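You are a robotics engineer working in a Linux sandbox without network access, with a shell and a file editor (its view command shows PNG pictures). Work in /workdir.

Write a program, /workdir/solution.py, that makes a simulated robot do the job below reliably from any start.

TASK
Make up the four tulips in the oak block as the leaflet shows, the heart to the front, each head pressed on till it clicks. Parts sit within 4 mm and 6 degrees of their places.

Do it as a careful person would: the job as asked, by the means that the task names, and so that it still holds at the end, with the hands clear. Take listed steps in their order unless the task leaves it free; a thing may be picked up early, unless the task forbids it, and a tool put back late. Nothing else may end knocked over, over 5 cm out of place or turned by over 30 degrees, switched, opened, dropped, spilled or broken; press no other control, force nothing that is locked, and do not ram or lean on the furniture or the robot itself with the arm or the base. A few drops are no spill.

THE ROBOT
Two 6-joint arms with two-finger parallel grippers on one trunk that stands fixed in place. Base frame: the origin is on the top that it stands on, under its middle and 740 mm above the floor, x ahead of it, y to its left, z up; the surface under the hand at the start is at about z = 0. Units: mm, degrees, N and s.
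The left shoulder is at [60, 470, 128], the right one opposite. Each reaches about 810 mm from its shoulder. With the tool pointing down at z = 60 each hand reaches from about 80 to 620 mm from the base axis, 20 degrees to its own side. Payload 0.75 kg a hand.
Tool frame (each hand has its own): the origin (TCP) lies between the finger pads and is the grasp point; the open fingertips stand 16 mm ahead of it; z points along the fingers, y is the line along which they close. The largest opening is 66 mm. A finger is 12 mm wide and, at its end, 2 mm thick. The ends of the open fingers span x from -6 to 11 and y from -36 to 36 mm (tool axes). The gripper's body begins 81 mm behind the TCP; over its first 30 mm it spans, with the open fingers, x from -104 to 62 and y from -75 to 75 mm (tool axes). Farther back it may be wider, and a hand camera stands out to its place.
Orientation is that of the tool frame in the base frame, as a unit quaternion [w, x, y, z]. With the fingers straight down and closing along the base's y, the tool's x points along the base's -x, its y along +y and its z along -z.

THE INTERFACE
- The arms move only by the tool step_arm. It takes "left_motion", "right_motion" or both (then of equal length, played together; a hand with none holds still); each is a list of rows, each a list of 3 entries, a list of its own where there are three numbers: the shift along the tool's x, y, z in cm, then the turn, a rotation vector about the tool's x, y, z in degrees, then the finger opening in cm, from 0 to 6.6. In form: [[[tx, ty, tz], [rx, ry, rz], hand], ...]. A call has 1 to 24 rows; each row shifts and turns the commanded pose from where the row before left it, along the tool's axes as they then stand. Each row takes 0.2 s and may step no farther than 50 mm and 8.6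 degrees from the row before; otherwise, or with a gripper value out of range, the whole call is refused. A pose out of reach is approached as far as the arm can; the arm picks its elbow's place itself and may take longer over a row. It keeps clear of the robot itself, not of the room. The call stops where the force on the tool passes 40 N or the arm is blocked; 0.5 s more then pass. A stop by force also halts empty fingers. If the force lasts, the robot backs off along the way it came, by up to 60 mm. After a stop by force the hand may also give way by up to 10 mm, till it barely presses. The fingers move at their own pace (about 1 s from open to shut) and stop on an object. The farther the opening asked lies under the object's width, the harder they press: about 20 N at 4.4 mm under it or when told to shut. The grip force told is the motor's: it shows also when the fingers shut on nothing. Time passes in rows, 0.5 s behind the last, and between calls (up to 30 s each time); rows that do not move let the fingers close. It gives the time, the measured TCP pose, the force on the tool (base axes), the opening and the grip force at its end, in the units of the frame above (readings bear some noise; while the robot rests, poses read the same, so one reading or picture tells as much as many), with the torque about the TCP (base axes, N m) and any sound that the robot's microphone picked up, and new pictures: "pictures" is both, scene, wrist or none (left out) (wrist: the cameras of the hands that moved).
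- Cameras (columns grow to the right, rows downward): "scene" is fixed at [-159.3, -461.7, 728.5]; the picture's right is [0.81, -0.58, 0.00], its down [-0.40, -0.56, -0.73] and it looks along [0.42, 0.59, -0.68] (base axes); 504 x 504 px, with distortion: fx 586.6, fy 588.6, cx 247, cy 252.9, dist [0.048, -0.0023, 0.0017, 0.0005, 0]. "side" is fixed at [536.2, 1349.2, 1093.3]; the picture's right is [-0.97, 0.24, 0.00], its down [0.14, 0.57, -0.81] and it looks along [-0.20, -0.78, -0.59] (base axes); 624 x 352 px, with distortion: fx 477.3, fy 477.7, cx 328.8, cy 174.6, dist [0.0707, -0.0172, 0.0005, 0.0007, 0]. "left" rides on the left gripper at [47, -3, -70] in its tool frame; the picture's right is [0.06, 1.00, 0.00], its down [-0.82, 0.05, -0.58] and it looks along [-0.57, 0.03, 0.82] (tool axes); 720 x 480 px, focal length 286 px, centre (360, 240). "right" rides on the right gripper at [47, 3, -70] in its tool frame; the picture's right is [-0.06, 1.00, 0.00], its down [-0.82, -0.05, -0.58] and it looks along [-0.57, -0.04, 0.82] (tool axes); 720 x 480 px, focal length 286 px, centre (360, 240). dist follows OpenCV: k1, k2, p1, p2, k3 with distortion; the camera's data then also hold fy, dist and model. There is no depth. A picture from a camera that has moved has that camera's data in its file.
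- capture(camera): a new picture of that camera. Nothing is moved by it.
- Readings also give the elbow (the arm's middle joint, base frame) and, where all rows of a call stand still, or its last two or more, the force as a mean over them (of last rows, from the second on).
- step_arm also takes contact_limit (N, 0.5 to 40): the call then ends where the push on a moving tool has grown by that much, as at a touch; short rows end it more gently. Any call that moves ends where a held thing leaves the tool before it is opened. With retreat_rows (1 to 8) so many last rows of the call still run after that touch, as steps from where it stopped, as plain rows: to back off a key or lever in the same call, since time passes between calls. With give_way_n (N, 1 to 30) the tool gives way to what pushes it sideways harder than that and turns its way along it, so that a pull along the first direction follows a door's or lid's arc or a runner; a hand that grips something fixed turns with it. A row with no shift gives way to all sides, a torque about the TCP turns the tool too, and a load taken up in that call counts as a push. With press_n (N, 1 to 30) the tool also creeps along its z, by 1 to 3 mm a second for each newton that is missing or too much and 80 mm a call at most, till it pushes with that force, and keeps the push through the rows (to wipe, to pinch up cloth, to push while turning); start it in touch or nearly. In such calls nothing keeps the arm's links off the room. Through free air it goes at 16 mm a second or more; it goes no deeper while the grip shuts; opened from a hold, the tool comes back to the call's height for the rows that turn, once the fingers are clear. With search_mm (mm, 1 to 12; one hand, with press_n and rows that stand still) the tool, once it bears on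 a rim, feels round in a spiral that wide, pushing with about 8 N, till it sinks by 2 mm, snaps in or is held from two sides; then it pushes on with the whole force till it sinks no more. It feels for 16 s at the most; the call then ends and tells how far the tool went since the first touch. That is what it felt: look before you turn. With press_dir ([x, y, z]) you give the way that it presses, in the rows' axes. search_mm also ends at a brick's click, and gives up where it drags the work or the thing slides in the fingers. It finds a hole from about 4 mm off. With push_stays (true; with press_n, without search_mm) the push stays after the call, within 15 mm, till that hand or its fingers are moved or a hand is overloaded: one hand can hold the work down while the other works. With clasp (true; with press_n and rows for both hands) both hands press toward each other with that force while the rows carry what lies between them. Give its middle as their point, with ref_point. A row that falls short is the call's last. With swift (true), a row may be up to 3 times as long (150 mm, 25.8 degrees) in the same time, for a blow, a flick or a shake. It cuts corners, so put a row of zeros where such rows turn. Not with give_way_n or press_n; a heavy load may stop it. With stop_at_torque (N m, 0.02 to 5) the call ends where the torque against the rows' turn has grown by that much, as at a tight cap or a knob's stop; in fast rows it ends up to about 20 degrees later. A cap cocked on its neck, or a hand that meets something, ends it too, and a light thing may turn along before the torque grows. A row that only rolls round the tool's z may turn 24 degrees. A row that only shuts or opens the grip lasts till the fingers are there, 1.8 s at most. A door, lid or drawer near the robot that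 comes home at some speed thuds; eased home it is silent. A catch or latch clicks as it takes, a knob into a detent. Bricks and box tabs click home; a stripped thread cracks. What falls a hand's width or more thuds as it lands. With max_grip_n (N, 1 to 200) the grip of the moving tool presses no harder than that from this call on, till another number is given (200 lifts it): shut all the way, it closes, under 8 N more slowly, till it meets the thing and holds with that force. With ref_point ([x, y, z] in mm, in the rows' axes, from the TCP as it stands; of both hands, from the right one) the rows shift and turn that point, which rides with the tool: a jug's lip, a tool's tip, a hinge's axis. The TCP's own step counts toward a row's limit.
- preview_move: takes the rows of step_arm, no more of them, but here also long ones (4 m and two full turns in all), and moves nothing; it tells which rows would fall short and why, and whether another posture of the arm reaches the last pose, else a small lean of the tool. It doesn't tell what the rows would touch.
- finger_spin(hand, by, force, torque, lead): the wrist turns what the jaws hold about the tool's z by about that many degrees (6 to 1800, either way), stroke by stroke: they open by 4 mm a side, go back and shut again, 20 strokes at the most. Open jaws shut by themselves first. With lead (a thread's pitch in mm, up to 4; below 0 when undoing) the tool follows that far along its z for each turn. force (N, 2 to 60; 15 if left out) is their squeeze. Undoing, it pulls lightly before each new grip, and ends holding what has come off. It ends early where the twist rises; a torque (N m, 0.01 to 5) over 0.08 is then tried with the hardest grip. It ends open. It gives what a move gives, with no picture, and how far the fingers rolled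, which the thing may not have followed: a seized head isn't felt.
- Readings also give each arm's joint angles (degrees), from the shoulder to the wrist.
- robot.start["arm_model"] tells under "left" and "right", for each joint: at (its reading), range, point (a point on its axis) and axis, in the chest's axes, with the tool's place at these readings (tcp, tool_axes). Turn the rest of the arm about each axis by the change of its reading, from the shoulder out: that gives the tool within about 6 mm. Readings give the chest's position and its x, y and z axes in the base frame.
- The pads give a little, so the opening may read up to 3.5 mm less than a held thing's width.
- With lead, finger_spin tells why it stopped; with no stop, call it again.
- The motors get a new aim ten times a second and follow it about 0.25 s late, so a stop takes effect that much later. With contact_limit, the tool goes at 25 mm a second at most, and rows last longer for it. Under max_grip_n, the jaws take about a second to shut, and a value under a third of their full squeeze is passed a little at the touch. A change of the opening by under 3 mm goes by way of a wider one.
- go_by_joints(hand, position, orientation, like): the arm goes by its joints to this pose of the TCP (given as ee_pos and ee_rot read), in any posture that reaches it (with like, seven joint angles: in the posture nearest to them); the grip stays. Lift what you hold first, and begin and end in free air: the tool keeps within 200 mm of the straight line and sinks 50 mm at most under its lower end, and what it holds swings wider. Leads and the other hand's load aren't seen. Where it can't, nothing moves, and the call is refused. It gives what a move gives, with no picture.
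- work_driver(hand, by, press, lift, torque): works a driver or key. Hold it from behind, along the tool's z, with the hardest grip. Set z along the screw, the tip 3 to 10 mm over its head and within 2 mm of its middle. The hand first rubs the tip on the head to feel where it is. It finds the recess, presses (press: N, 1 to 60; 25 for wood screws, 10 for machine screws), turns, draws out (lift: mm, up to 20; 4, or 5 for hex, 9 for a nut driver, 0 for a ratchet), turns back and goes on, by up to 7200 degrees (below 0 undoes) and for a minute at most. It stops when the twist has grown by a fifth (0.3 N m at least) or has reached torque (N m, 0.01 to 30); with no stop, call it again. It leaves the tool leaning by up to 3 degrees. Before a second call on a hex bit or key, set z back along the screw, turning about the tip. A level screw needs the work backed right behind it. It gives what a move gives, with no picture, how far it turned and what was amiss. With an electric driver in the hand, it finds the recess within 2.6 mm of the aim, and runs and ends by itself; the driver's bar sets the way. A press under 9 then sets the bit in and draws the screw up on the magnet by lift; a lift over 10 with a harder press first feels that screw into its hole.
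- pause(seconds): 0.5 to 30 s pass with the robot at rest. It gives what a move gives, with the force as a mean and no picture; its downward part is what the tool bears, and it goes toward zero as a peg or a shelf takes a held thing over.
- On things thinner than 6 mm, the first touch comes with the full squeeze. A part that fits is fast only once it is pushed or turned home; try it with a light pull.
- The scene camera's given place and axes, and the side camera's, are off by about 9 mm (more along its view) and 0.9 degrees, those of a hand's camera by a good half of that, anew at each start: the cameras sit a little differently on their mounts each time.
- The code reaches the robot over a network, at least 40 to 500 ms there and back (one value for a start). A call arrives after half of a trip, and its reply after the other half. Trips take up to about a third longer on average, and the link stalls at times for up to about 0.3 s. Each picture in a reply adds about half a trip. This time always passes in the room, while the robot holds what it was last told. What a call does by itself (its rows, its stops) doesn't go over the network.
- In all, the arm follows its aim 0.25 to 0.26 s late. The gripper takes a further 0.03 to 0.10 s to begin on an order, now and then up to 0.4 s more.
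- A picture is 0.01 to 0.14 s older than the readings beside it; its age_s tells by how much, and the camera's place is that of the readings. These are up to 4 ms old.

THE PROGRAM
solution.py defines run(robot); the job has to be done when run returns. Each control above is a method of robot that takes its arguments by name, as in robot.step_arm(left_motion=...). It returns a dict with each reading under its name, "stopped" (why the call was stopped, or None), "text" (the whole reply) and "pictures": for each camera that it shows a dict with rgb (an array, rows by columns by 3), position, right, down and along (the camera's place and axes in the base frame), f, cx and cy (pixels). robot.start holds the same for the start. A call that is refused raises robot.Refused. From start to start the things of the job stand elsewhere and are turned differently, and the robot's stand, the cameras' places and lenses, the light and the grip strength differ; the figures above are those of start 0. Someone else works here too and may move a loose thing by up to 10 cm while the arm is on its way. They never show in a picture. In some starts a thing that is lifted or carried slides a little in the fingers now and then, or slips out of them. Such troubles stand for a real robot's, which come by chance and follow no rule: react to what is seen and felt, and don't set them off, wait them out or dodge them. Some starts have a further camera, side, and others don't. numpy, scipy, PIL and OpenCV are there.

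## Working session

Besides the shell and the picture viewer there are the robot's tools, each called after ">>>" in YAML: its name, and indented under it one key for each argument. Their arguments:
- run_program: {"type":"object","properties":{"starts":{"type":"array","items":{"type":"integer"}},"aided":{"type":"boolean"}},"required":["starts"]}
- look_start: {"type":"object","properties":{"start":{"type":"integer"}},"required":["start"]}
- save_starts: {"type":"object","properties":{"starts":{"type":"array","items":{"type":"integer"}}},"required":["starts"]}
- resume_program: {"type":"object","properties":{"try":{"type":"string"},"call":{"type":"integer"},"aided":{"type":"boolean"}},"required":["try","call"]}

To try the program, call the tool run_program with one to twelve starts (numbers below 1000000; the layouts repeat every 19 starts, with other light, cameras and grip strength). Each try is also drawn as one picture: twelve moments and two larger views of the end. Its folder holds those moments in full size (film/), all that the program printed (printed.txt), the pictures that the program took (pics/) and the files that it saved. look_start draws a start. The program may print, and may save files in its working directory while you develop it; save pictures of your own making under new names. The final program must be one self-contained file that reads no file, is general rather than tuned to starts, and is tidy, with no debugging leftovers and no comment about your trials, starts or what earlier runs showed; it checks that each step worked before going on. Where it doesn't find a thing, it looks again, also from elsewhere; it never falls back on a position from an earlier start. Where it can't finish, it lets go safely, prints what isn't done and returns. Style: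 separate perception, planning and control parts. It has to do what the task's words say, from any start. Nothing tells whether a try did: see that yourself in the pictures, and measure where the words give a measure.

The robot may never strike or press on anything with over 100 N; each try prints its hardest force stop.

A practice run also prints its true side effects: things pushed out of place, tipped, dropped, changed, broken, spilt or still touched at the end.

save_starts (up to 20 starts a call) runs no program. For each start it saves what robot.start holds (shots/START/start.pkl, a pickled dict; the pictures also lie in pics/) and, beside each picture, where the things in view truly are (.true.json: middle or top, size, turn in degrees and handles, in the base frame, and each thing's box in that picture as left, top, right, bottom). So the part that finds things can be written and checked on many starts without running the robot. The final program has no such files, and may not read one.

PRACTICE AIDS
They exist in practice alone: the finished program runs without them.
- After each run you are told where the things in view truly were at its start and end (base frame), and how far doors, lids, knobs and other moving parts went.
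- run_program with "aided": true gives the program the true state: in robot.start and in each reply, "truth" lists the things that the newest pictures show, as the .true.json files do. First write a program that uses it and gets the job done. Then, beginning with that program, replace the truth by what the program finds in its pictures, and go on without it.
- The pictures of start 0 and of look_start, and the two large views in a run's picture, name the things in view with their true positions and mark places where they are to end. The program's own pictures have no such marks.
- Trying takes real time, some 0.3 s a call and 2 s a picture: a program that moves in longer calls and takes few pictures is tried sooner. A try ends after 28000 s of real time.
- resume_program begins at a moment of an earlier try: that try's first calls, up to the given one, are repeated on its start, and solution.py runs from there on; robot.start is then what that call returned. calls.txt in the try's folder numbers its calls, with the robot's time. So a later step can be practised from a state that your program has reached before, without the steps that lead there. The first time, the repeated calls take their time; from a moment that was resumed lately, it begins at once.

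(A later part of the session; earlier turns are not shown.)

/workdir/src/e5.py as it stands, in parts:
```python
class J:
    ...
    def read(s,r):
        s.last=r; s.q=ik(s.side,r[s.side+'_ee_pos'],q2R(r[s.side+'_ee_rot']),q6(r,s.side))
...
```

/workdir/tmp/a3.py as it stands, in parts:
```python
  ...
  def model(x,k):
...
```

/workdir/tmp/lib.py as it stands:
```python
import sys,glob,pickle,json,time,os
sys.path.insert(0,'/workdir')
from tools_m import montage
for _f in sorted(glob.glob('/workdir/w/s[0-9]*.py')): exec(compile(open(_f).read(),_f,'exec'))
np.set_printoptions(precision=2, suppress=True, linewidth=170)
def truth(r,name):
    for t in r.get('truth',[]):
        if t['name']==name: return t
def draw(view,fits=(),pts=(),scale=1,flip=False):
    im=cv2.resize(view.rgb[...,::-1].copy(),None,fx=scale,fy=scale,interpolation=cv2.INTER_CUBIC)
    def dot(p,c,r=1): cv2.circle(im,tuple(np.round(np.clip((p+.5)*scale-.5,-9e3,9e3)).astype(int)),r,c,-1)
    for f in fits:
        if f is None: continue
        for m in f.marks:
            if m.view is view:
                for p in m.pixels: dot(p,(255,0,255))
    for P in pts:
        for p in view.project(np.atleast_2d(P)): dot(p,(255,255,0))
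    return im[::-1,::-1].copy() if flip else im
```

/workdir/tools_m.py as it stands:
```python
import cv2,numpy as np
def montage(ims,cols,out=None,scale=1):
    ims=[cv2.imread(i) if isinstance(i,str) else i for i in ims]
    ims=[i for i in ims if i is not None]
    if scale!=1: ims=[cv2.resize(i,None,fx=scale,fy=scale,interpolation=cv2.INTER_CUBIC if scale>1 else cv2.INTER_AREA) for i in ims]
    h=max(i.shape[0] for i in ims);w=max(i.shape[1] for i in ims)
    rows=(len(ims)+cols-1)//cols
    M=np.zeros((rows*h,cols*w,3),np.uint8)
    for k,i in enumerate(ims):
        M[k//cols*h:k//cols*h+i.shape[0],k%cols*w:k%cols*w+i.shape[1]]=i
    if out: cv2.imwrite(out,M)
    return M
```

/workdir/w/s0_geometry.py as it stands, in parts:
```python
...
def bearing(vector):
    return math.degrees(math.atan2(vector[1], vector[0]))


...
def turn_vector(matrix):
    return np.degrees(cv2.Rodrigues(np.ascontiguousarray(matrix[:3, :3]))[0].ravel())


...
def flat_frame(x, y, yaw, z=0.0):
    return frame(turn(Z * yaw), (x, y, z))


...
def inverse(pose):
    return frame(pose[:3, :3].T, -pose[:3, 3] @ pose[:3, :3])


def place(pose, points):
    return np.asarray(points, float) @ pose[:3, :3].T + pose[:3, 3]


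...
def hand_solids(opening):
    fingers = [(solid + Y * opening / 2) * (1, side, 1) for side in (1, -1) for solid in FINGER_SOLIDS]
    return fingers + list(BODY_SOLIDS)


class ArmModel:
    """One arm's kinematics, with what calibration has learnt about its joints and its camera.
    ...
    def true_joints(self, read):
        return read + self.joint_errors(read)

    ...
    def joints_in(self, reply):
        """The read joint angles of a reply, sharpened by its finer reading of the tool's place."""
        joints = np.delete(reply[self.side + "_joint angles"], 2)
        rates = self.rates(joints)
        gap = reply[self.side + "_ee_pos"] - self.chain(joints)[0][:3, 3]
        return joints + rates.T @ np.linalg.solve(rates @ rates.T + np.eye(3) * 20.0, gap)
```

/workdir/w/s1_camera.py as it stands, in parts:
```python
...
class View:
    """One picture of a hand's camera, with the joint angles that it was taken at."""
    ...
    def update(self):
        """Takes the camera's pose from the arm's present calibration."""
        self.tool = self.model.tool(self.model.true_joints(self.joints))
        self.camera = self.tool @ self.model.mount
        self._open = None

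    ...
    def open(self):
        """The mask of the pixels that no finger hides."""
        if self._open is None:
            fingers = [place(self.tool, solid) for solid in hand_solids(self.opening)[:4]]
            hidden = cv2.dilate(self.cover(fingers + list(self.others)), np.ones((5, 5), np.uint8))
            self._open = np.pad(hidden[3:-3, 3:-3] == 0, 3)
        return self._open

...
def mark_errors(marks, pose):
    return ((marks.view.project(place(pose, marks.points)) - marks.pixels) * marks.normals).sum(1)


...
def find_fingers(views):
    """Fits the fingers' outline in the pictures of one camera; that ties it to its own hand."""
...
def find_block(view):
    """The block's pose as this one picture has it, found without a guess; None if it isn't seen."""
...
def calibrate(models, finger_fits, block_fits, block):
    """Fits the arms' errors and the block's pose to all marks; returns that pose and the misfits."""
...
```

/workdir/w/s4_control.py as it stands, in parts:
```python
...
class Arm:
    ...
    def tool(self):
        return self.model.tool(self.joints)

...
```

>>> run_program:
  starts: [1]
  aided: true

```text
start 1: the program ran to its end; ended at 284 s after 98 calls; force stops 0; side effects: none; picture: runs/009_start1/film.png
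truly, at the start (base frame, mm): oak block middle [325.0, 7.0, 22.0], turned -174.0 degrees; short stem middle [349.0, 240.0, 21.0], turned -62.0 degrees; tulip leaf middle [323.0, -168.0, 51.0], turned -93.0 degrees; longest stem middle [311.0, 310.0, 21.0], turned -62.0 degrees; tulip leaf middle [320.0, -233.0, 51.0], turned -93.0 degrees; long stem middle [293.0, 345.0, 21.0], turned -62.0 degrees; tulip leaf middle [389.0, -171.0, 51.0], turned -93.0 degrees; shortest stem middle [330.0, 275.0, 21.0], turned -62.0 degrees; tulip leaf middle [378.0, -249.0, 14.0], turned -42.0 degrees; pink tulip head middle [175.0, -224.0, 39.0], turned 87.0 degrees; white tulip head middle [244.0, -162.0, 39.0], turned 87.0 degrees; yellow tulip head middle [178.0, -159.0, 39.0], turned 87.0 degrees; red tulip head middle [246.0, -216.0, 39.0], turned 102.0 degrees; peg board middle [275.0, -197.0, 13.0], turned -93.0 degrees; folded pink t-shirt middle [315.0, -470.0, 30.0], turned -89.0 degrees; folded pink t-shirt middle [323.0, -467.0, 10.0], turned -91.0 degrees
truly, at the end (base frame, mm): oak block middle [325.0, 7.0, 22.0], turned -174.0 degrees; short stem middle [349.0, 240.0, 21.0], turned -62.0 degrees; tulip leaf middle [323.0, -168.0, 51.0], turned -93.0 degrees; longest stem middle [311.0, 310.0, 21.0], turned -62.0 degrees; tulip leaf middle [320.0, -233.0, 51.0], turned -93.0 degrees; long stem middle [293.0, 345.0, 21.0], turned -62.0 degrees; tulip leaf middle [389.0, -171.0, 51.0], turned -93.0 degrees; shortest stem middle [330.0, 275.0, 21.0], turned -62.0 degrees; tulip leaf middle [378.0, -249.0, 14.0], turned -42.0 degrees; pink tulip head middle [175.0, -224.0, 39.0], turned 87.0 degrees; white tulip head middle [244.0, -162.0, 39.0], turned 87.0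 degrees; yellow tulip head middle [178.0, -159.0, 39.0], turned 87.0 degrees; red tulip head middle [246.0, -216.0, 39.0], turned 102.0 degrees; folded pink t-shirt middle [315.0, -470.0, 30.0], turned -89.0 degrees; stem rest middle [318.0, 292.0, 12.0], turned -62.0 degrees; folded pink t-shirt middle [323.0, -467.0, 10.0], turned -91.0 degrees
```

```bash
cd /workdir; cat runs/009_start1/notes.txt
```

```text
26 t80 calibrate [0.52 0.79 0.67 1.1  1.66 1.45 5.76 3.27 4.75 5.33 2.69 0.85 2.97 1.63 8.96 6.88 1.85 2.36] [[-1.36 -0.39  0.31  4.41 -2.69  3.23  0.05 -0.13  0.2   0.19 -0.01  0.71  0.38  0.76 -0.28 -0.02 -6.13  2.28 -0.  ], [-1.61 -0.42  0.26  2.12 -1.4  -1.13  0.03  0.07  0.26  0.26  0.02 -0.71  1.19 -0.14  0.33 -0.23 -0.18  0.    4.87]] T[336.3   3.4   0. ] z[0. 0. 1.] x[-1.   -0.09  0.  ]
51 t159 calibrate [0.71 0.88 1.37 0.55 0.65 0.51 5.9  4.47 5.21 1.56 2.91 3.16 1.86 5.82 1.77 3.53 1.45] [[-1.39 -0.04  0.05  4.3  -2.44  2.86  0.03 -0.12  0.15 -0.22 -0.01  0.64  0.78  0.72 -0.37 -0.03 -6.02  2.25 -0.05], [-1.64 -0.45  0.14  2.14 -1.53 -0.86  0.03  0.12  0.27  0.03  0.02 -0.64  0.71 -0.14  0.27 -0.25 -0.11  0.01  4.9 ]] T[337.4   3.7   0. ] z[0. 0. 1.] x[-1.   -0.09  0.  ]
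54 t170 shot overL left True [0, -10, 400]
56 t175 shot rest left True [-62.00, -10, 260]
58 t183 shot rest left True [28.00, -35, 230]
60 t188 shot leaflet left True [-10, 15, 300]
63 t195 shot finger left True 44
65 t198 shot finger left True 22
67 t201 shot finger left True 6
70 t208 shot overR right True [80, -10, 420]
72 t214 shot top right True [87.00, -12, 270]
74 t217 shot top right True [87.00, -12, 190]
77 t226 shot obl right True [87.00, 30, 210]
79 t232 shot obl right True [137.00, 30, 210]
82 t241 shot obl right True [7.00, 20, 210]
85 t251 shot obl right True [87.00, 40, 230]
88 t260 shot obl right True [27.00, 40, 230]
91 t271 shot top right True [27.00, -12, 190]
94 t277 shot finger right True 44
96 t281 shot finger right True 22
98 t284 shot finger right True 6
98 t284 end cpu 7.52 wall 258.01
```

```bash
cd /workdir; cat >> tmp/lib.py <<'E'
class Run:
    def __init__(s,d):
        s.d=glob.glob(f'/workdir/runs/{d}*')[0] if not d.startswith('/') else d; D=pickle.load(open(s.d+'/log.pkl','rb')); s.log=D['log']; s.notes=D['notes']
        s.models={k:ArmModel(k,s.log[0]) for k in('left','right')}
        c=[n for n in s.notes if n[1]=='calibrate']
        if c: s.models['left'].errors,s.models['right'].errors=c[-1][3]; s.ncal=c[-1][0]; s.block=c[-1][4]
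    def view(s,n,side=None):
        r=s.log[n]; side=side or [k for k in r['pictures'] if k in s.models][0]
        r=dict(r); r['pictures']={side:dict(r['pictures'][side],rgb=cv2.imread('%s/pics/%03d_%s.png'%(s.d,n,side))[...,::-1].copy())}
        o=s.models['left' if side=='right' else 'right']; T=o.tool(o.true_joints(o.joints_in(r)))
        v=View(s.models[side],r,[place(T,x) for x in hand_solids(r[o.side+'_gripper_width'])]); v.n=n; v.truth=r.get('truth'); return v
    def shots(s,a=1,b=10**9): return [(r['n'],k) for r in s.log if a<=r['n']<=b for k in r['pictures'] if k in s.models]
    def true(s,name,n=None):
        for r in s.log[:None if n is None else n+1][::-1]:
            t=truth(r,name)
            if t: return t
def note(*a): pass
E
cat > tmp/t2.py <<'E'
exec(open('tmp/lib.py').read())
R=Run(sys.argv[1]); tb=R.true('oak block'); B=flat_frame(*tb['centre'][:2],tb['yaw'])
for m in R.models.values(): m.errors*=0
V=[R.view(*k) for k in R.shots(1,R.ncal)]
F=[f for f in map(find_block,V) if f]
FF=[f for s in R.models for f in find_fingers([v for v in V if v.model.side==s])]
print(len(V),len(F),[round(f.support,2) for f in F],[round(f.support,2) for f in FF])
for it in range(3):
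    Bn,mis=calibrate(list(R.models.values()),FF,F,B); print(Bn[:2,3],bearing(Bn[:3,0]),tb['centre'],tb['yaw'],mis)
for m in R.models.values(): print(m.errors)
for v in V: v.update()
for f in F:
    v=f.marks[0].view; g=find_block(v); d=g.pose@inverse(Bn); print(v.n,v.model.side,v.joints,turn_vector(d),place(d,v.tool[:3,3])-v.tool[:3,3])
E
python3 tmp/t2.py 009
```

```text
[ WARN:0@0.304] global loadsave.cpp:275 findDecoder imread_('/workdir/runs/009_start1/pics/003_right.png'): can't open/read file: check file path/integrity
Traceback (most recent call last):
  File "/workdir/tmp/t2.py", line 4, in <module>
    V=[R.view(*k) for k in R.shots(1,R.ncal)]
       ~~~~~~^^^^
  File "<string>", line 28, in view
TypeError: 'NoneType' object is not subscriptable
```

```bash
cd /workdir; ls runs/009_start1/pics | grep png | tr '\n' ' '; echo; python3 -c "
exec(open('tmp/lib.py').read())
R=Run('009'); print(R.shots())"; head -8 runs/009_start1/calls.txt
```

```text
000_left.png 000_right.png 000_scene.png 000_side.png 004_right.png 006_right.png 010_right.png 013_right.png 016_right.png 019_right.png 024_left.png 026_left.png 029_left.png 032_left.png 035_left.png 038_left.png 042_right.png 045_right.png 049_right.png 052_right.png 054_right.png 059_left.png 061_left.png 064_left.png 066_left.png 069_left.png 072_left.png 076_left.png 078_left.png 081_left.png 083_left.png 087_left.png 089_left.png 091_left.png 095_right.png 097_right.png 100_right.png 103_right.png 106_right.png 109_right.png 113_right.png 116_right.png 120_right.png 123_right.png 125_right.png 128_right.png 
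[(3, 'right'), (5, 'right'), (7, 'right'), (9, 'right'), (11, 'right'), (13, 'right'), (16, 'left'), (18, 'left'), (20, 'left'), (22, 'left'), (24, 'left'), (26, 'left'), (29, 'right'), (31, 'right'), (34, 'right'), (36, 'right'), (38, 'right'), (41, 'left'), (43, 'left'), (45, 'left'), (47, 'left'), (49, 'left'), (51, 'left'), (54, 'left'), (56, 'left'), (58, 'left'), (60, 'left'), (63, 'left'), (65, 'left'), (67, 'left'), (70, 'right'), (72, 'right'), (74, 'right'), (77, 'right'), (79, 'right'), (82, 'right'), (85, 'right'), (88, 'right'), (91, 'right'), (94, 'right'), (96, 'right'), (98, 'right')]
1 4.6 s step_arm
2 8.1 s step_arm
3 9.3 s step_arm
4 13.0 s step_arm
5 14.2 s step_arm
6 20.0 s step_arm
7 21.2 s step_arm
8 26.2 s step_arm
```

```bash
cd /workdir; python3 - <<'E'
s=open('tmp/lib.py').read()
s=s.replace("cv2.imread('%s/pics/%03d_%s.png'%(s.d,n,side))","cv2.imread(s.files[n,side])")
s=s.replace("        c=[n for n in s.notes","""        s.files={}
        for k in s.models:
            fs=sorted(glob.glob(s.d+f'/pics/*_{k}.png'),key=lambda f:int(os.path.basename(f).split('_')[0])); ns=[r['n'] for r in s.log if k in r['pictures']]
            s.files.update({(n,k):f for n,f in zip(ns[::-1],fs[::-1])})
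        c=[n for n in s.notes""")
open('tmp/lib.py','w').write(s)
E
python3 tmp/t2.py 009
```

```text
23 23 [1.0, 1.0, 1.0, 0.99, 0.99, 1.0, 1.0, 0.96, 0.95, 0.95, 1.0, 0.93, 1.0, 0.98, 1.0, 0.98, 1.0, 1.0, 0.96, 0.97, 0.98, 0.99, 0.97] [1.0, 1.0, 1.0, 1.0, 1.0, 1.0, 1.0, 1.0, 1.0, 1.0, 1.0, 1.0]
[337.21   3.17] -174.92994099912642 [325.0, 7.0, 22.0] -174.0 [0.79 1.36 1.25 1.05 0.61 0.96 0.55 0.75 0.69 0.68 0.65 0.63 5.72 3.33 4.47 5.5  2.34 0.98 2.87 1.59 8.12 6.44 2.37 3.   5.52 5.46 5.59 1.48 2.41 1.93 2.01 5.75 1.7
 2.26 1.93]
[337.37   3.15] -174.8950301856926 [325.0, 7.0, 22.0] -174.0 [0.79 1.42 1.28 1.09 0.6  1.01 0.61 0.73 0.72 0.68 0.63 0.65 5.66 3.08 4.13 5.38 2.37 1.03 2.84 1.67 8.18 6.72 2.35 2.76 5.48 5.26 5.23 1.48 2.43 1.77 2.15 5.87 1.66
 2.34 1.79]
[337.37   3.15] -174.89437370687855 [325.0, 7.0, 22.0] -174.0 [0.79 1.42 1.27 1.09 0.6  1.01 0.61 0.73 0.72 0.68 0.63 0.65 5.66 3.07 4.13 5.38 2.37 1.03 2.84 1.67 8.18 6.71 2.35 2.76 5.47 5.25 5.22 1.48 2.43 1.77 2.15 5.87 1.66
 2.34 1.79]
[-1.39 -0.08  0.34  4.35 -2.62  3.01  0.04 -0.2   0.17  0.01 -0.02  0.87  1.14  0.77 -0.34 -0.02 -6.07  2.3  -0.03]
[-1.69 -0.39  0.16  2.13 -1.54 -1.04  0.03  0.12  0.31  0.2   0.02 -0.87  1.9  -0.16  0.3  -0.24 -0.12 -0.02  4.89]
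3 right [ 56.87  19.11  50.5   -0.21 110.79  46.8 ] [ 1.76 -0.59 -0.21] [-3.29 -7.92 -5.11]
5 right [ 75.12  42.44  39.92 -25.69 101.91  95.4 ] [0.55 0.47 0.04] [ 1.39 -1.42  1.42]
7 right [ 84.78   6.66 103.61 -45.51  58.92  85.1 ] [ 0.61  0.39 -0.15] [-0.04 -0.98  1.11]
9 right [58.91 28.59 64.8  -0.1  77.11 -1.1 ] [0.97 0.02 0.  ] [ 0.04 -1.66 -0.97]
11 right [ 37.03  14.49  92.26  39.12  63.68 -82.5 ] [ 0.12 -0.07 -0.  ] [-0.82 -0.17 -1.2 ]
13 right [ 56.6   41.86  36.06   4.6  101.38 -77.5 ] [0.49 0.12 0.04] [ 0.04 -1.04 -0.02]
16 left [ 69.22  33.93  25.01  -0.19 120.88  59.2 ] [-0.64 -0.51 -0.01] [-0.69  1.41 -1.47]
18 left [ 71.94  35.29  51.11 -25.19  96.41  94.6 ] [ 0.08 -0.05 -0.1 ] [-0.07  0.64  0.21]
20 left [ 81.12   2.57 108.97 -46.    55.39  83.6 ] [-1.49 -0.47  0.47] [ 1.17  0.63 -4.54]
22 left [55.38 25.61 69.48  0.89 75.18 -4.9 ] [-0.35  0.14 -0.16] [0.13 0.92 0.04]
24 left [ 32.43  14.8   92.19  40.31  66.6  -86.9 ] [-0.19 -0.05 -0.08] [-0.99  0.95 -0.7 ]
26 left [ 53.1   37.16  43.59   5.    98.61 -80.9 ] [ 0.51  0.17 -0.05] [-0.07 -0.6   0.1 ]
29 right [ 58.86  19.52  49.49  -2.72 112.58  48.1 ] [ 1.77 -0.47 -0.16] [-2.69 -7.65 -4.74]
31 right [ 77.28  49.16  25.58 -28.81 109.49  94.  ] [-0.78  0.26  0.01] [ 2.61  1.36 -0.33]
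34 right [ 86.99   9.12 100.28 -47.41  61.28  86.3 ] [ 0.87  0.43 -0.26] [ 0.64 -1.28  1.05]
36 right [61.22 30.89 60.25 -2.29 80.56  0.9 ] [ 0.24  0.11 -0.03] [ 0.37 -0.56  0.29]
38 right [ 39.14  16.1   89.58  36.82  65.49 -80.5 ] [ 0.17 -0.04  0.06] [-0.63 -0.02 -1.07]
41 left [ 70.58  30.52  32.5   -4.71 120.19  55.9 ] [ 0.04 -0.77  0.16] [-2.48 -1.55 -3.53]
43 left [ 76.43  42.02  40.18 -29.99 104.36  92.2 ] [-0.79  0.28 -0.02] [-0.25  1.68  2.25]
45 left [ 85.19   6.63 103.97 -50.11  60.57  81.6 ] [-1.13 -0.38  0.31] [-0.03  0.55 -2.85]
47 left [59.59 29.61 63.5  -4.1  80.3  -4.9 ] [ 0.08 -0.05  0.17] [-0.39  0.22  0.2 ]
49 left [ 38.19  16.51  90.08  35.4   66.88 -85.9 ] [-0.19 -0.05  0.02] [-1.24  0.77 -0.05]
51 left [ 57.62  46.93  26.43   0.71 108.61 -80.5 ] [ 0.2   0.12 -0.17] [ 0.97 -0.85  0.19]
```

```bash
cd /workdir; cat > tmp/t3.py <<'E'
exec(open('tmp/lib.py').read())
R=Run(sys.argv[1]); tb=R.true('oak block'); B=flat_frame(*tb['centre'][:2],tb['yaw'])
for m in R.models.values(): m.errors*=0
V=[R.view(*k) for k in R.shots(1,R.ncal)]
F=[f for f in map(find_block,V) if f]
ims=[]
for f in F[:12]:
    v=f.marks[0].view; e=mark_errors(f.marks[1],f.pose); z=f.marks[1].points[:,2]
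    print(v.n,len(e),np.std(e).round(2),(z<1).sum(),mark_errors(f.marks[0],f.pose))
    ims.append(draw(v,[f])[:260])
montage(ims[:8],2,'tmp/a.png',1.3)
E
python3 tmp/t3.py 009
```

```text
3 123 0.22 36 [ 0.72 -0.13  0.28 -0.1   0.19 -0.29  0.21 -0.51  0.   -0.4 ]
5 44 0.07 0 [ 0.84 -0.33 -0.28  0.02 -0.28 -0.   -0.45  0.5 ]
7 49 0.21 0 [ 0.64 -0.14 -0.02  0.22 -0.27  0.18 -0.    0.12  0.04  0.02]
9 92 0.22 23 [ 0.62  0.67  0.46  0.05  0.59  0.08  0.21  0.13 -0.1   0.22]
11 133 0.23 36 [-0.55  0.34  0.12  0.54 -0.12  0.54 -0.22  0.43 -0.77  0.58]
13 48 0.09 0 [-0.61  0.54 -0.07  0.12 -0.09  0.06  0.15  0.11  0.12  0.12]
16 111 0.17 13 [ 0.57 -0.31 -0.09 -0.16  0.02  0.04  0.07  0.2   0.05 -0.18]
18 65 0.16 0 [ 0.92  0.34 -0.11  0.19  0.1   0.12  0.2   0.23]
20 104 0.26 24 [ 0.65 -1.18  0.01 -0.24 -0.06 -0.37  0.02  0.16]
22 89 0.32 22 [ 1.02 -0.98 -1.04  0.23 -0.55  0.37  0.02  0.54  0.47  0.42]
24 134 0.21 36 [ 0.5  -1.14  0.05  0.65  0.11  0.51  0.5   0.8   0.16  0.64]
26 103 0.07 27 [-0.48 -1.01  0.52  0.1   0.49  0.35  0.24  0.37]
```

View /workdir/tmp/a.png

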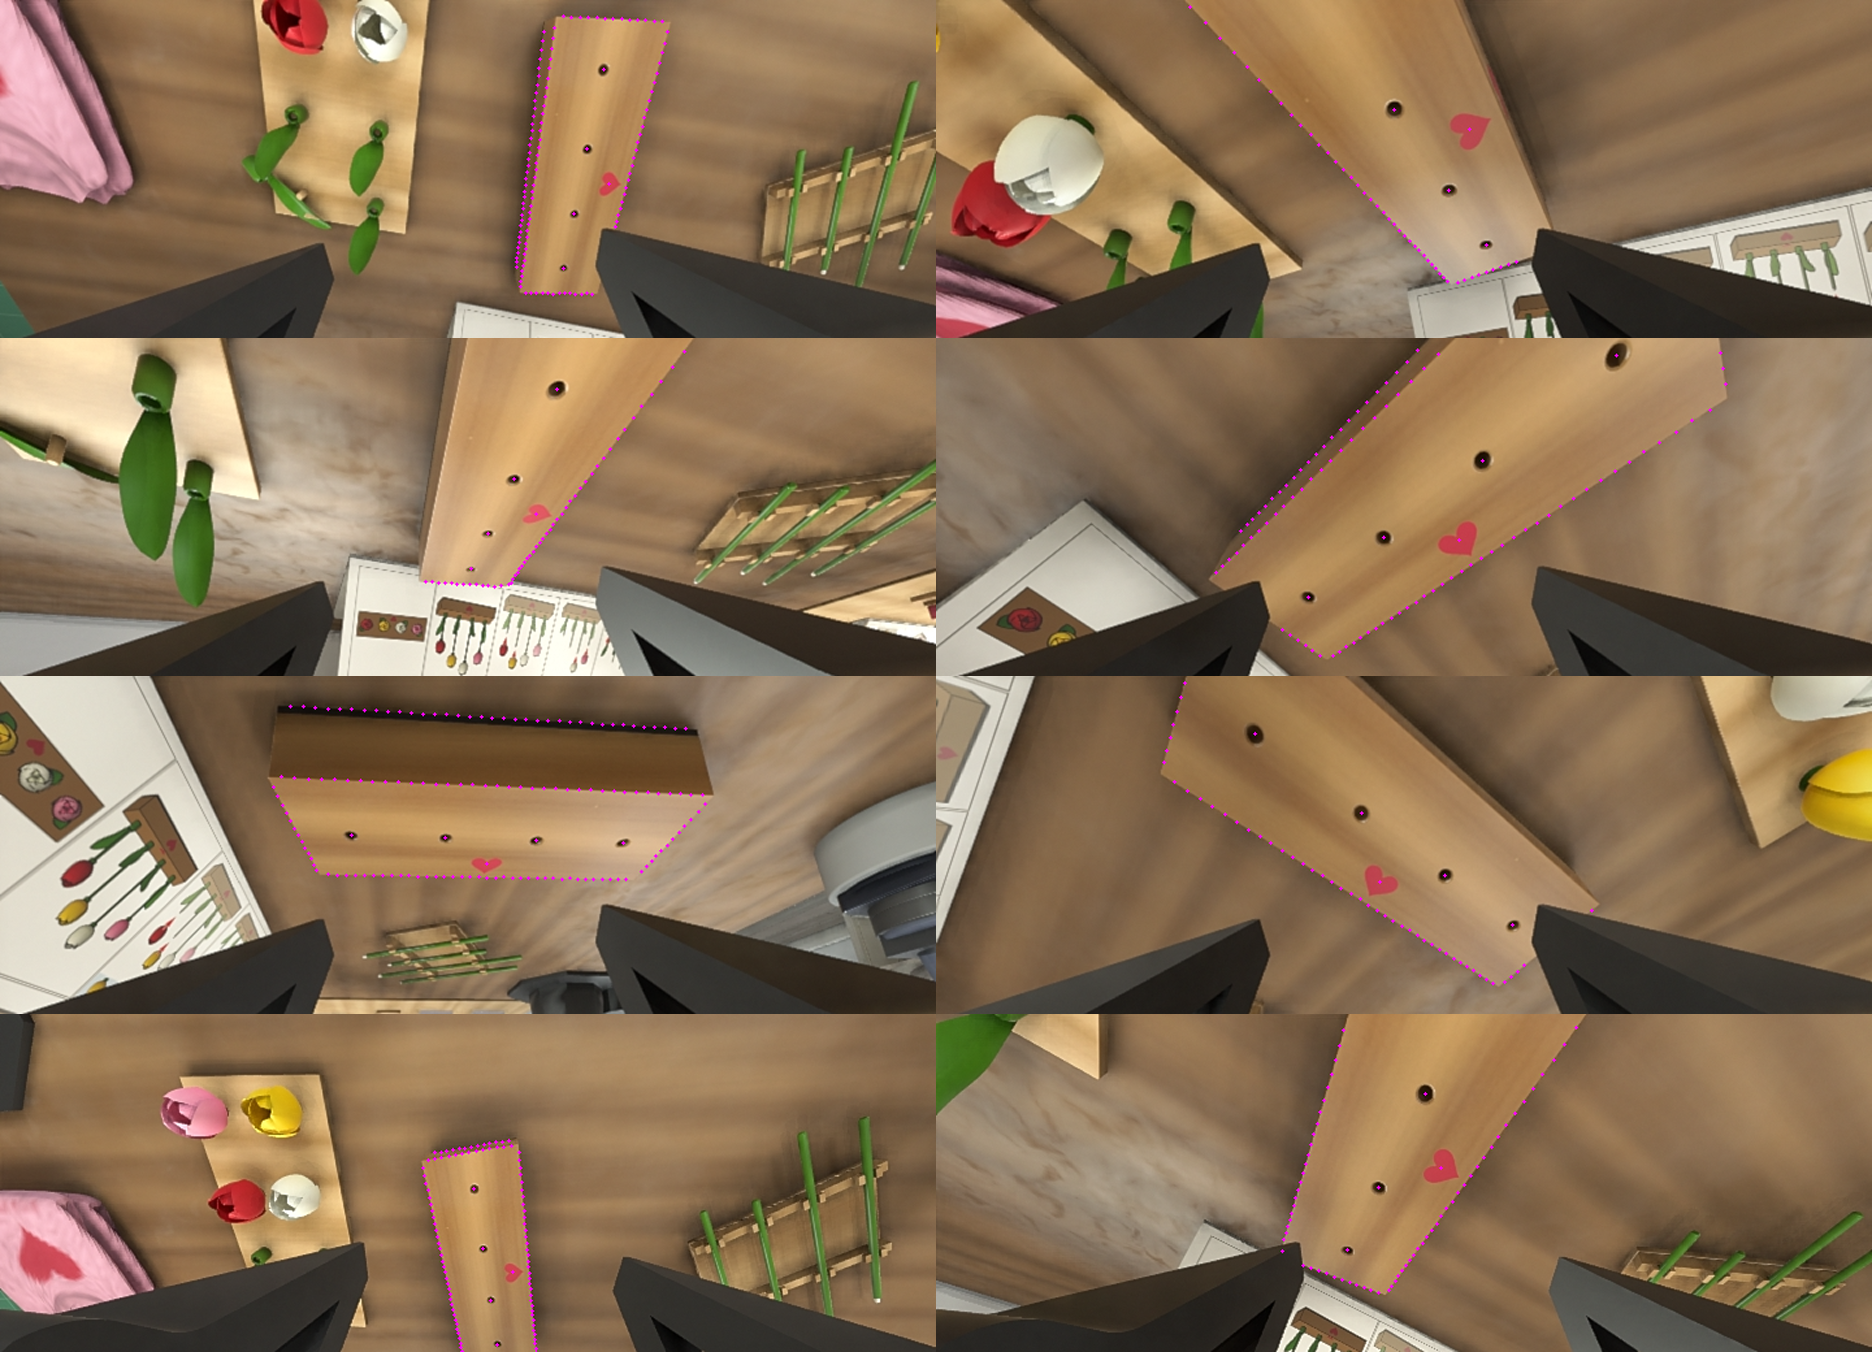

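```bash
cd /workdir; cat w/s0_geometry.py
```

```text
"""Make up four tulips in the oak block with a two-armed robot.

The file has five parts: geometry, perception, planning, control and the job itself.
Lengths are in mm, angles in degrees; a pose is a 4 x 4 matrix in the robot's base frame.
"""
import itertools
import math
from collections import namedtuple

import cv2
import numpy as np
from scipy.ndimage import map_coordinates
from scipy.spatial import ConvexHull

cv2.setNumThreads(1)

# =============================================================================================
# Geometry: the parts, the leaflet's design and the robot
# =============================================================================================

# The block's frame: x to the right and y to the back as seen from the heart, z up from the table.
BLOCK_HALF = np.array([110.0, 40.0])
BLOCK_TOP = 44.0
HOLES = np.array([[x, 0.0, BLOCK_TOP] for x in (-81, -27, 27, 81)])
HEART = np.array([0.0, -25.0, BLOCK_TOP])
HEART_TO_FRONT = -90.0

# The leaflet's design, hole by hole from the left.
STEM_LENGTHS = (161.0, 211.0, 186.0, 136.0)
LEAF_DIRECTIONS = (125.0, 240.0, 300.0, 55.0)
HEAD_COLOURS = ("pink", "white", "yellow", "red")

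X, Y, Z = np.eye(3)


class Trouble(Exception):
    """A step did not work out."""


def unit(vector):
    vector = np.asarray(vector, float)
    return vector / (np.linalg.norm(vector, axis=-1, keepdims=True) + 1e-12)


def length(vector):
    return np.linalg.norm(vector, axis=-1)


def wrap(angle):
    return (angle + 180.0) % 360.0 - 180.0


def heading(angle):
    return np.array([math.cos(math.radians(angle)), math.sin(math.radians(angle)), 0.0])


def bearing(vector):
    return math.degrees(math.atan2(vector[1], vector[0]))


def angle_between(a, b):
    return math.degrees(math.acos(np.clip(unit(a) @ unit(b), -1.0, 1.0)))


def turn(vector):
    """The rotation matrix of a rotation vector."""
    return cv2.Rodrigues(np.radians(np.asarray(vector, float)))[0]


def turn_vector(matrix):
    return np.degrees(cv2.Rodrigues(np.ascontiguousarray(matrix[:3, :3]))[0].ravel())


def turn_onto(a, b):
    """The smallest rotation that takes direction a to direction b."""
    return turn(unit(np.cross(a, b)) * angle_between(a, b))


def frame(axes=None, origin=(0.0, 0.0, 0.0)):
    pose = np.eye(4)
    if axes is not None:
        pose[:3, :3] = axes
    pose[:3, 3] = origin
    return pose


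def flat_frame(x, y, yaw, z=0.0):
    return frame(turn(Z * yaw), (x, y, z))


def screw(six):
    return frame(turn(six[:3]), six[3:6])


def inverse(pose):
    return frame(pose[:3, :3].T, -pose[:3, 3] @ pose[:3, :3])


def place(pose, points):
    return np.asarray(points, float) @ pose[:3, :3].T + pose[:3, 3]


def shifted(pose, shift):
    return frame(pose[:3, :3], pose[:3, 3] + shift)


def between(a, b, share):
    """The pose that lies the given share of the way from a to b."""
    axes = a[:3, :3] @ turn(turn_vector(a[:3, :3].T @ b[:3, :3]) * share)
    return frame(axes, a[:3, 3] + (b[:3, 3] - a[:3, 3]) * share)


def along(a, b, spacing):
    return np.linspace(a, b, int(length(np.subtract(b, a)) / spacing) + 2)


def hand_axes(azimuth, pitch, roll=0.0):
    """Tool axes with the fingers raised by pitch from straight down, toward the azimuth."""
    return turn(Z * azimuth) @ turn(Y * (180.0 - pitch)) @ turn(Z * roll)


def solve(misfit, start, spread, robust=True, rounds=4):
    """Least squares with a prior of the given spread around zero; returns values and misfit."""
    values, spread = np.array(start, float), np.asarray(spread, float)
    for _ in range(rounds):
        errors = misfit(values)
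        slopes = np.array([(misfit(values + step) - errors) / 1e-3 for step in np.diag(spread * 1e-3)]).T
        step = np.zeros(len(values))
        for _ in range(4 if robust else 1):
            weights = 1.0 / (1.0 + (errors + slopes @ step) ** 2 / 4.0) if robust else np.ones(len(errors))
            weighted = slopes.T * weights
            step = -np.linalg.solve(weighted @ slopes + np.eye(len(values)), weighted @ errors + values / spread)
        values += step * spread
    return values, misfit(values)


def box_corners(xs, ys, zs):
    return np.array(list(itertools.product(xs, ys, zs)), float)


# The hand as convex solids in the tool frame. A finger is given for the +y side, shut.
FINGER_SOLIDS = (
    np.vstack([box_corners((-2.5, 8), (0, 2), [16]), box_corners((-19, 20), (3, 21), [-36])]),
    np.vstack([box_corners((-19, 24), (3, 42), [-36]), box_corners((-30, 30), (6, 42), [-81])]),
)
BODY_SOLIDS = (
    box_corners((-35, 35), (-75, 75), (-81, -111)),
    np.vstack([box_corners([-104], (-24, 24), (-92, -112)), box_corners([-62], (-24, 24), [-81]),
               box_corners([-35], (-24, 24), (-81, -140)), box_corners([-85], (-24, 24), [-135])]),
    box_corners((35, 63), (-18, 18), (-62, -111)),
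    box_corners((-36, 36), (-42, 42), (-111, -205)),
)
FINGER_EDGES = np.array([[[8.2, 0.7, 15.4], [14.5, 11.8, -13.5]],
                         [[4.6, 0.0, 17.0], [-0.9, -0.1, 16.7]],
                         [[-2.4, -0.1, 15.9], [-15.4, 2.9, -25.7]]])
WIDE_OPEN = 66.0


def hand_solids(opening):
    fingers = [(solid + Y * opening / 2) * (1, side, 1) for side in (1, -1) for solid in FINGER_SOLIDS]
    return fingers + list(BODY_SOLIDS)


class ArmModel:
    """One arm's kinematics, with what calibration has learnt about its joints and its camera.

    "Read" joint angles are those of the motors; "true" ones say where the links really are.
    """

    UPPER, KINK, FORE, HAND = math.hypot(300.0, 59.55), math.atan2(59.55, 300.0), 300.0, 199.7
    # The wrist stays bent one way: the controller loses track of an arm whose wrist is straight.
    LOW = np.array([-170.0, -100.0, 15.0, -168.0, 14.0, -168.0])
    HIGH = np.array([170.0, 67.0, 172.0, 168.0, 121.0, 168.0])
    # Joint offsets, sag under gravity, the base's shift, the camera's turn and shift.
    ERROR_SPREAD = np.r_[[1.0] * 3, [2.2] * 3, 0.2, 0.2, 0.5, 0.5, [1.0] * 3, [0.4] * 3, [4.0] * 3]

    def __init__(self, side, start):
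        self.side = side
        self.mirror = -1.0 if side == "left" else 1.0
        told = start["arm_model"][side]
        self.shoulder = np.array(told["point"][1]) + np.round(start["chest position"])
        self.start_joints = np.delete(told["at"], 2)
        picture = start["pictures"][side]
        u, _, v = np.linalg.svd(np.column_stack([picture[axis] for axis in ("right", "down", "along")]))
        self.told_mount = inverse(self.chain(self.start_joints)[0]) @ frame(u @ v, picture["position"])
        self.errors = np.zeros(len(self.ERROR_SPREAD))

    def chain(self, joints):
        """The tool's pose and, for each joint, a point on its axis and that axis."""
        spin = self.mirror * Z
        waist = turn(spin * joints[0])
        elbow = self.shoulder + waist @ turn(Y * joints[1]) @ (59.55, 0.0, 300.0)
        forearm = waist @ turn(Y * (joints[1] + joints[2]))
        wrist = elbow + forearm[:, 2] * self.FORE
        rolled = forearm @ turn(spin * joints[3])
        tool = rolled @ turn(Y * joints[4]) @ turn(spin * joints[5])
        points = np.array([self.shoulder, self.shoulder, elbow, wrist, wrist, wrist])
        axes = np.array([spin, waist[:, 1], waist[:, 1], forearm @ spin, rolled[:, 1], tool @ spin])
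        return frame(tool, wrist + tool[:, 2] * self.HAND), points, axes

    def rates(self, joints, point=(0.0, 0.0, 0.0)):
        """How far a point of the tool frame moves for one degree of each joint (3 x 6)."""
        tool, points, axes = self.chain(joints)
        return np.radians(np.cross(axes, place(tool, point) - points)).T

    def joint_errors(self, joints):
        tool, points, axes = self.chain(joints)
        hand = np.cross(axes[1:5], place(tool, (-15.0, 0.0, -130.0)) - points[1:5])[:, 2] * 0.008
        forearm = np.cross(axes[1:3], (points[2] + points[3]) / 2 - points[1:3])[:, 2] * 0.009
        load = np.r_[0.0, hand[:2] + forearm, hand[2:], 0.0]
        return self.errors[:6] - load * np.r_[0.0, self.errors[6:10], 0.0]

    @property
    def mount(self):
        """The camera's true pose in the tool frame."""
        return self.told_mount @ screw(self.errors[13:19])

    def true_joints(self, read):
        return read + self.joint_errors(read)

    def read_joints(self, true):
        return true - self.joint_errors(true - self.errors[:6])

    def tool(self, true):
        return shifted(self.chain(true)[0], self.errors[10:13])

    def reach(self, tool):
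        """The true joint angles that put the tool at this pose, or None."""
        wrist = tool[:3, 3] - tool[:3, 2] * self.HAND - self.shoulder - self.errors[10:13]
        cosine = (wrist @ wrist - self.UPPER ** 2 - self.FORE ** 2) / (2 * self.UPPER * self.FORE)
        if abs(cosine) > 0.97:
            return None
        bend = math.acos(cosine)
        waist = math.atan2(wrist[1], wrist[0])
        upper = (math.atan2(math.hypot(wrist[0], wrist[1]), wrist[2])
                 - math.atan2(self.FORE * math.sin(bend), self.UPPER + self.FORE * cosine))
        rest = (turn(Z * math.degrees(waist)) @ turn(Y * math.degrees(upper + bend))).T @ tool[:3, :3]
        joints = np.degrees([self.mirror * waist, upper - self.KINK, bend + self.KINK,
                             self.mirror * math.atan2(rest[1, 2], rest[0, 2]),
                             math.acos(np.clip(rest[2, 2], -1.0, 1.0)),
                             self.mirror * math.atan2(rest[2, 1], -rest[2, 0])])
        return joints if (joints > self.LOW).all() and (joints < self.HIGH).all() else None

    def joints_in(self, reply):
        """The read joint angles of a reply, sharpened by its finer reading of the tool's place."""
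        joints = np.delete(reply[self.side + "_joint angles"], 2)
        rates = self.rates(joints)
        gap = reply[self.side + "_ee_pos"] - self.chain(joints)[0][:3, 3]
        return joints + rates.T @ np.linalg.solve(rates @ rates.T + np.eye(3) * 20.0, gap)
```

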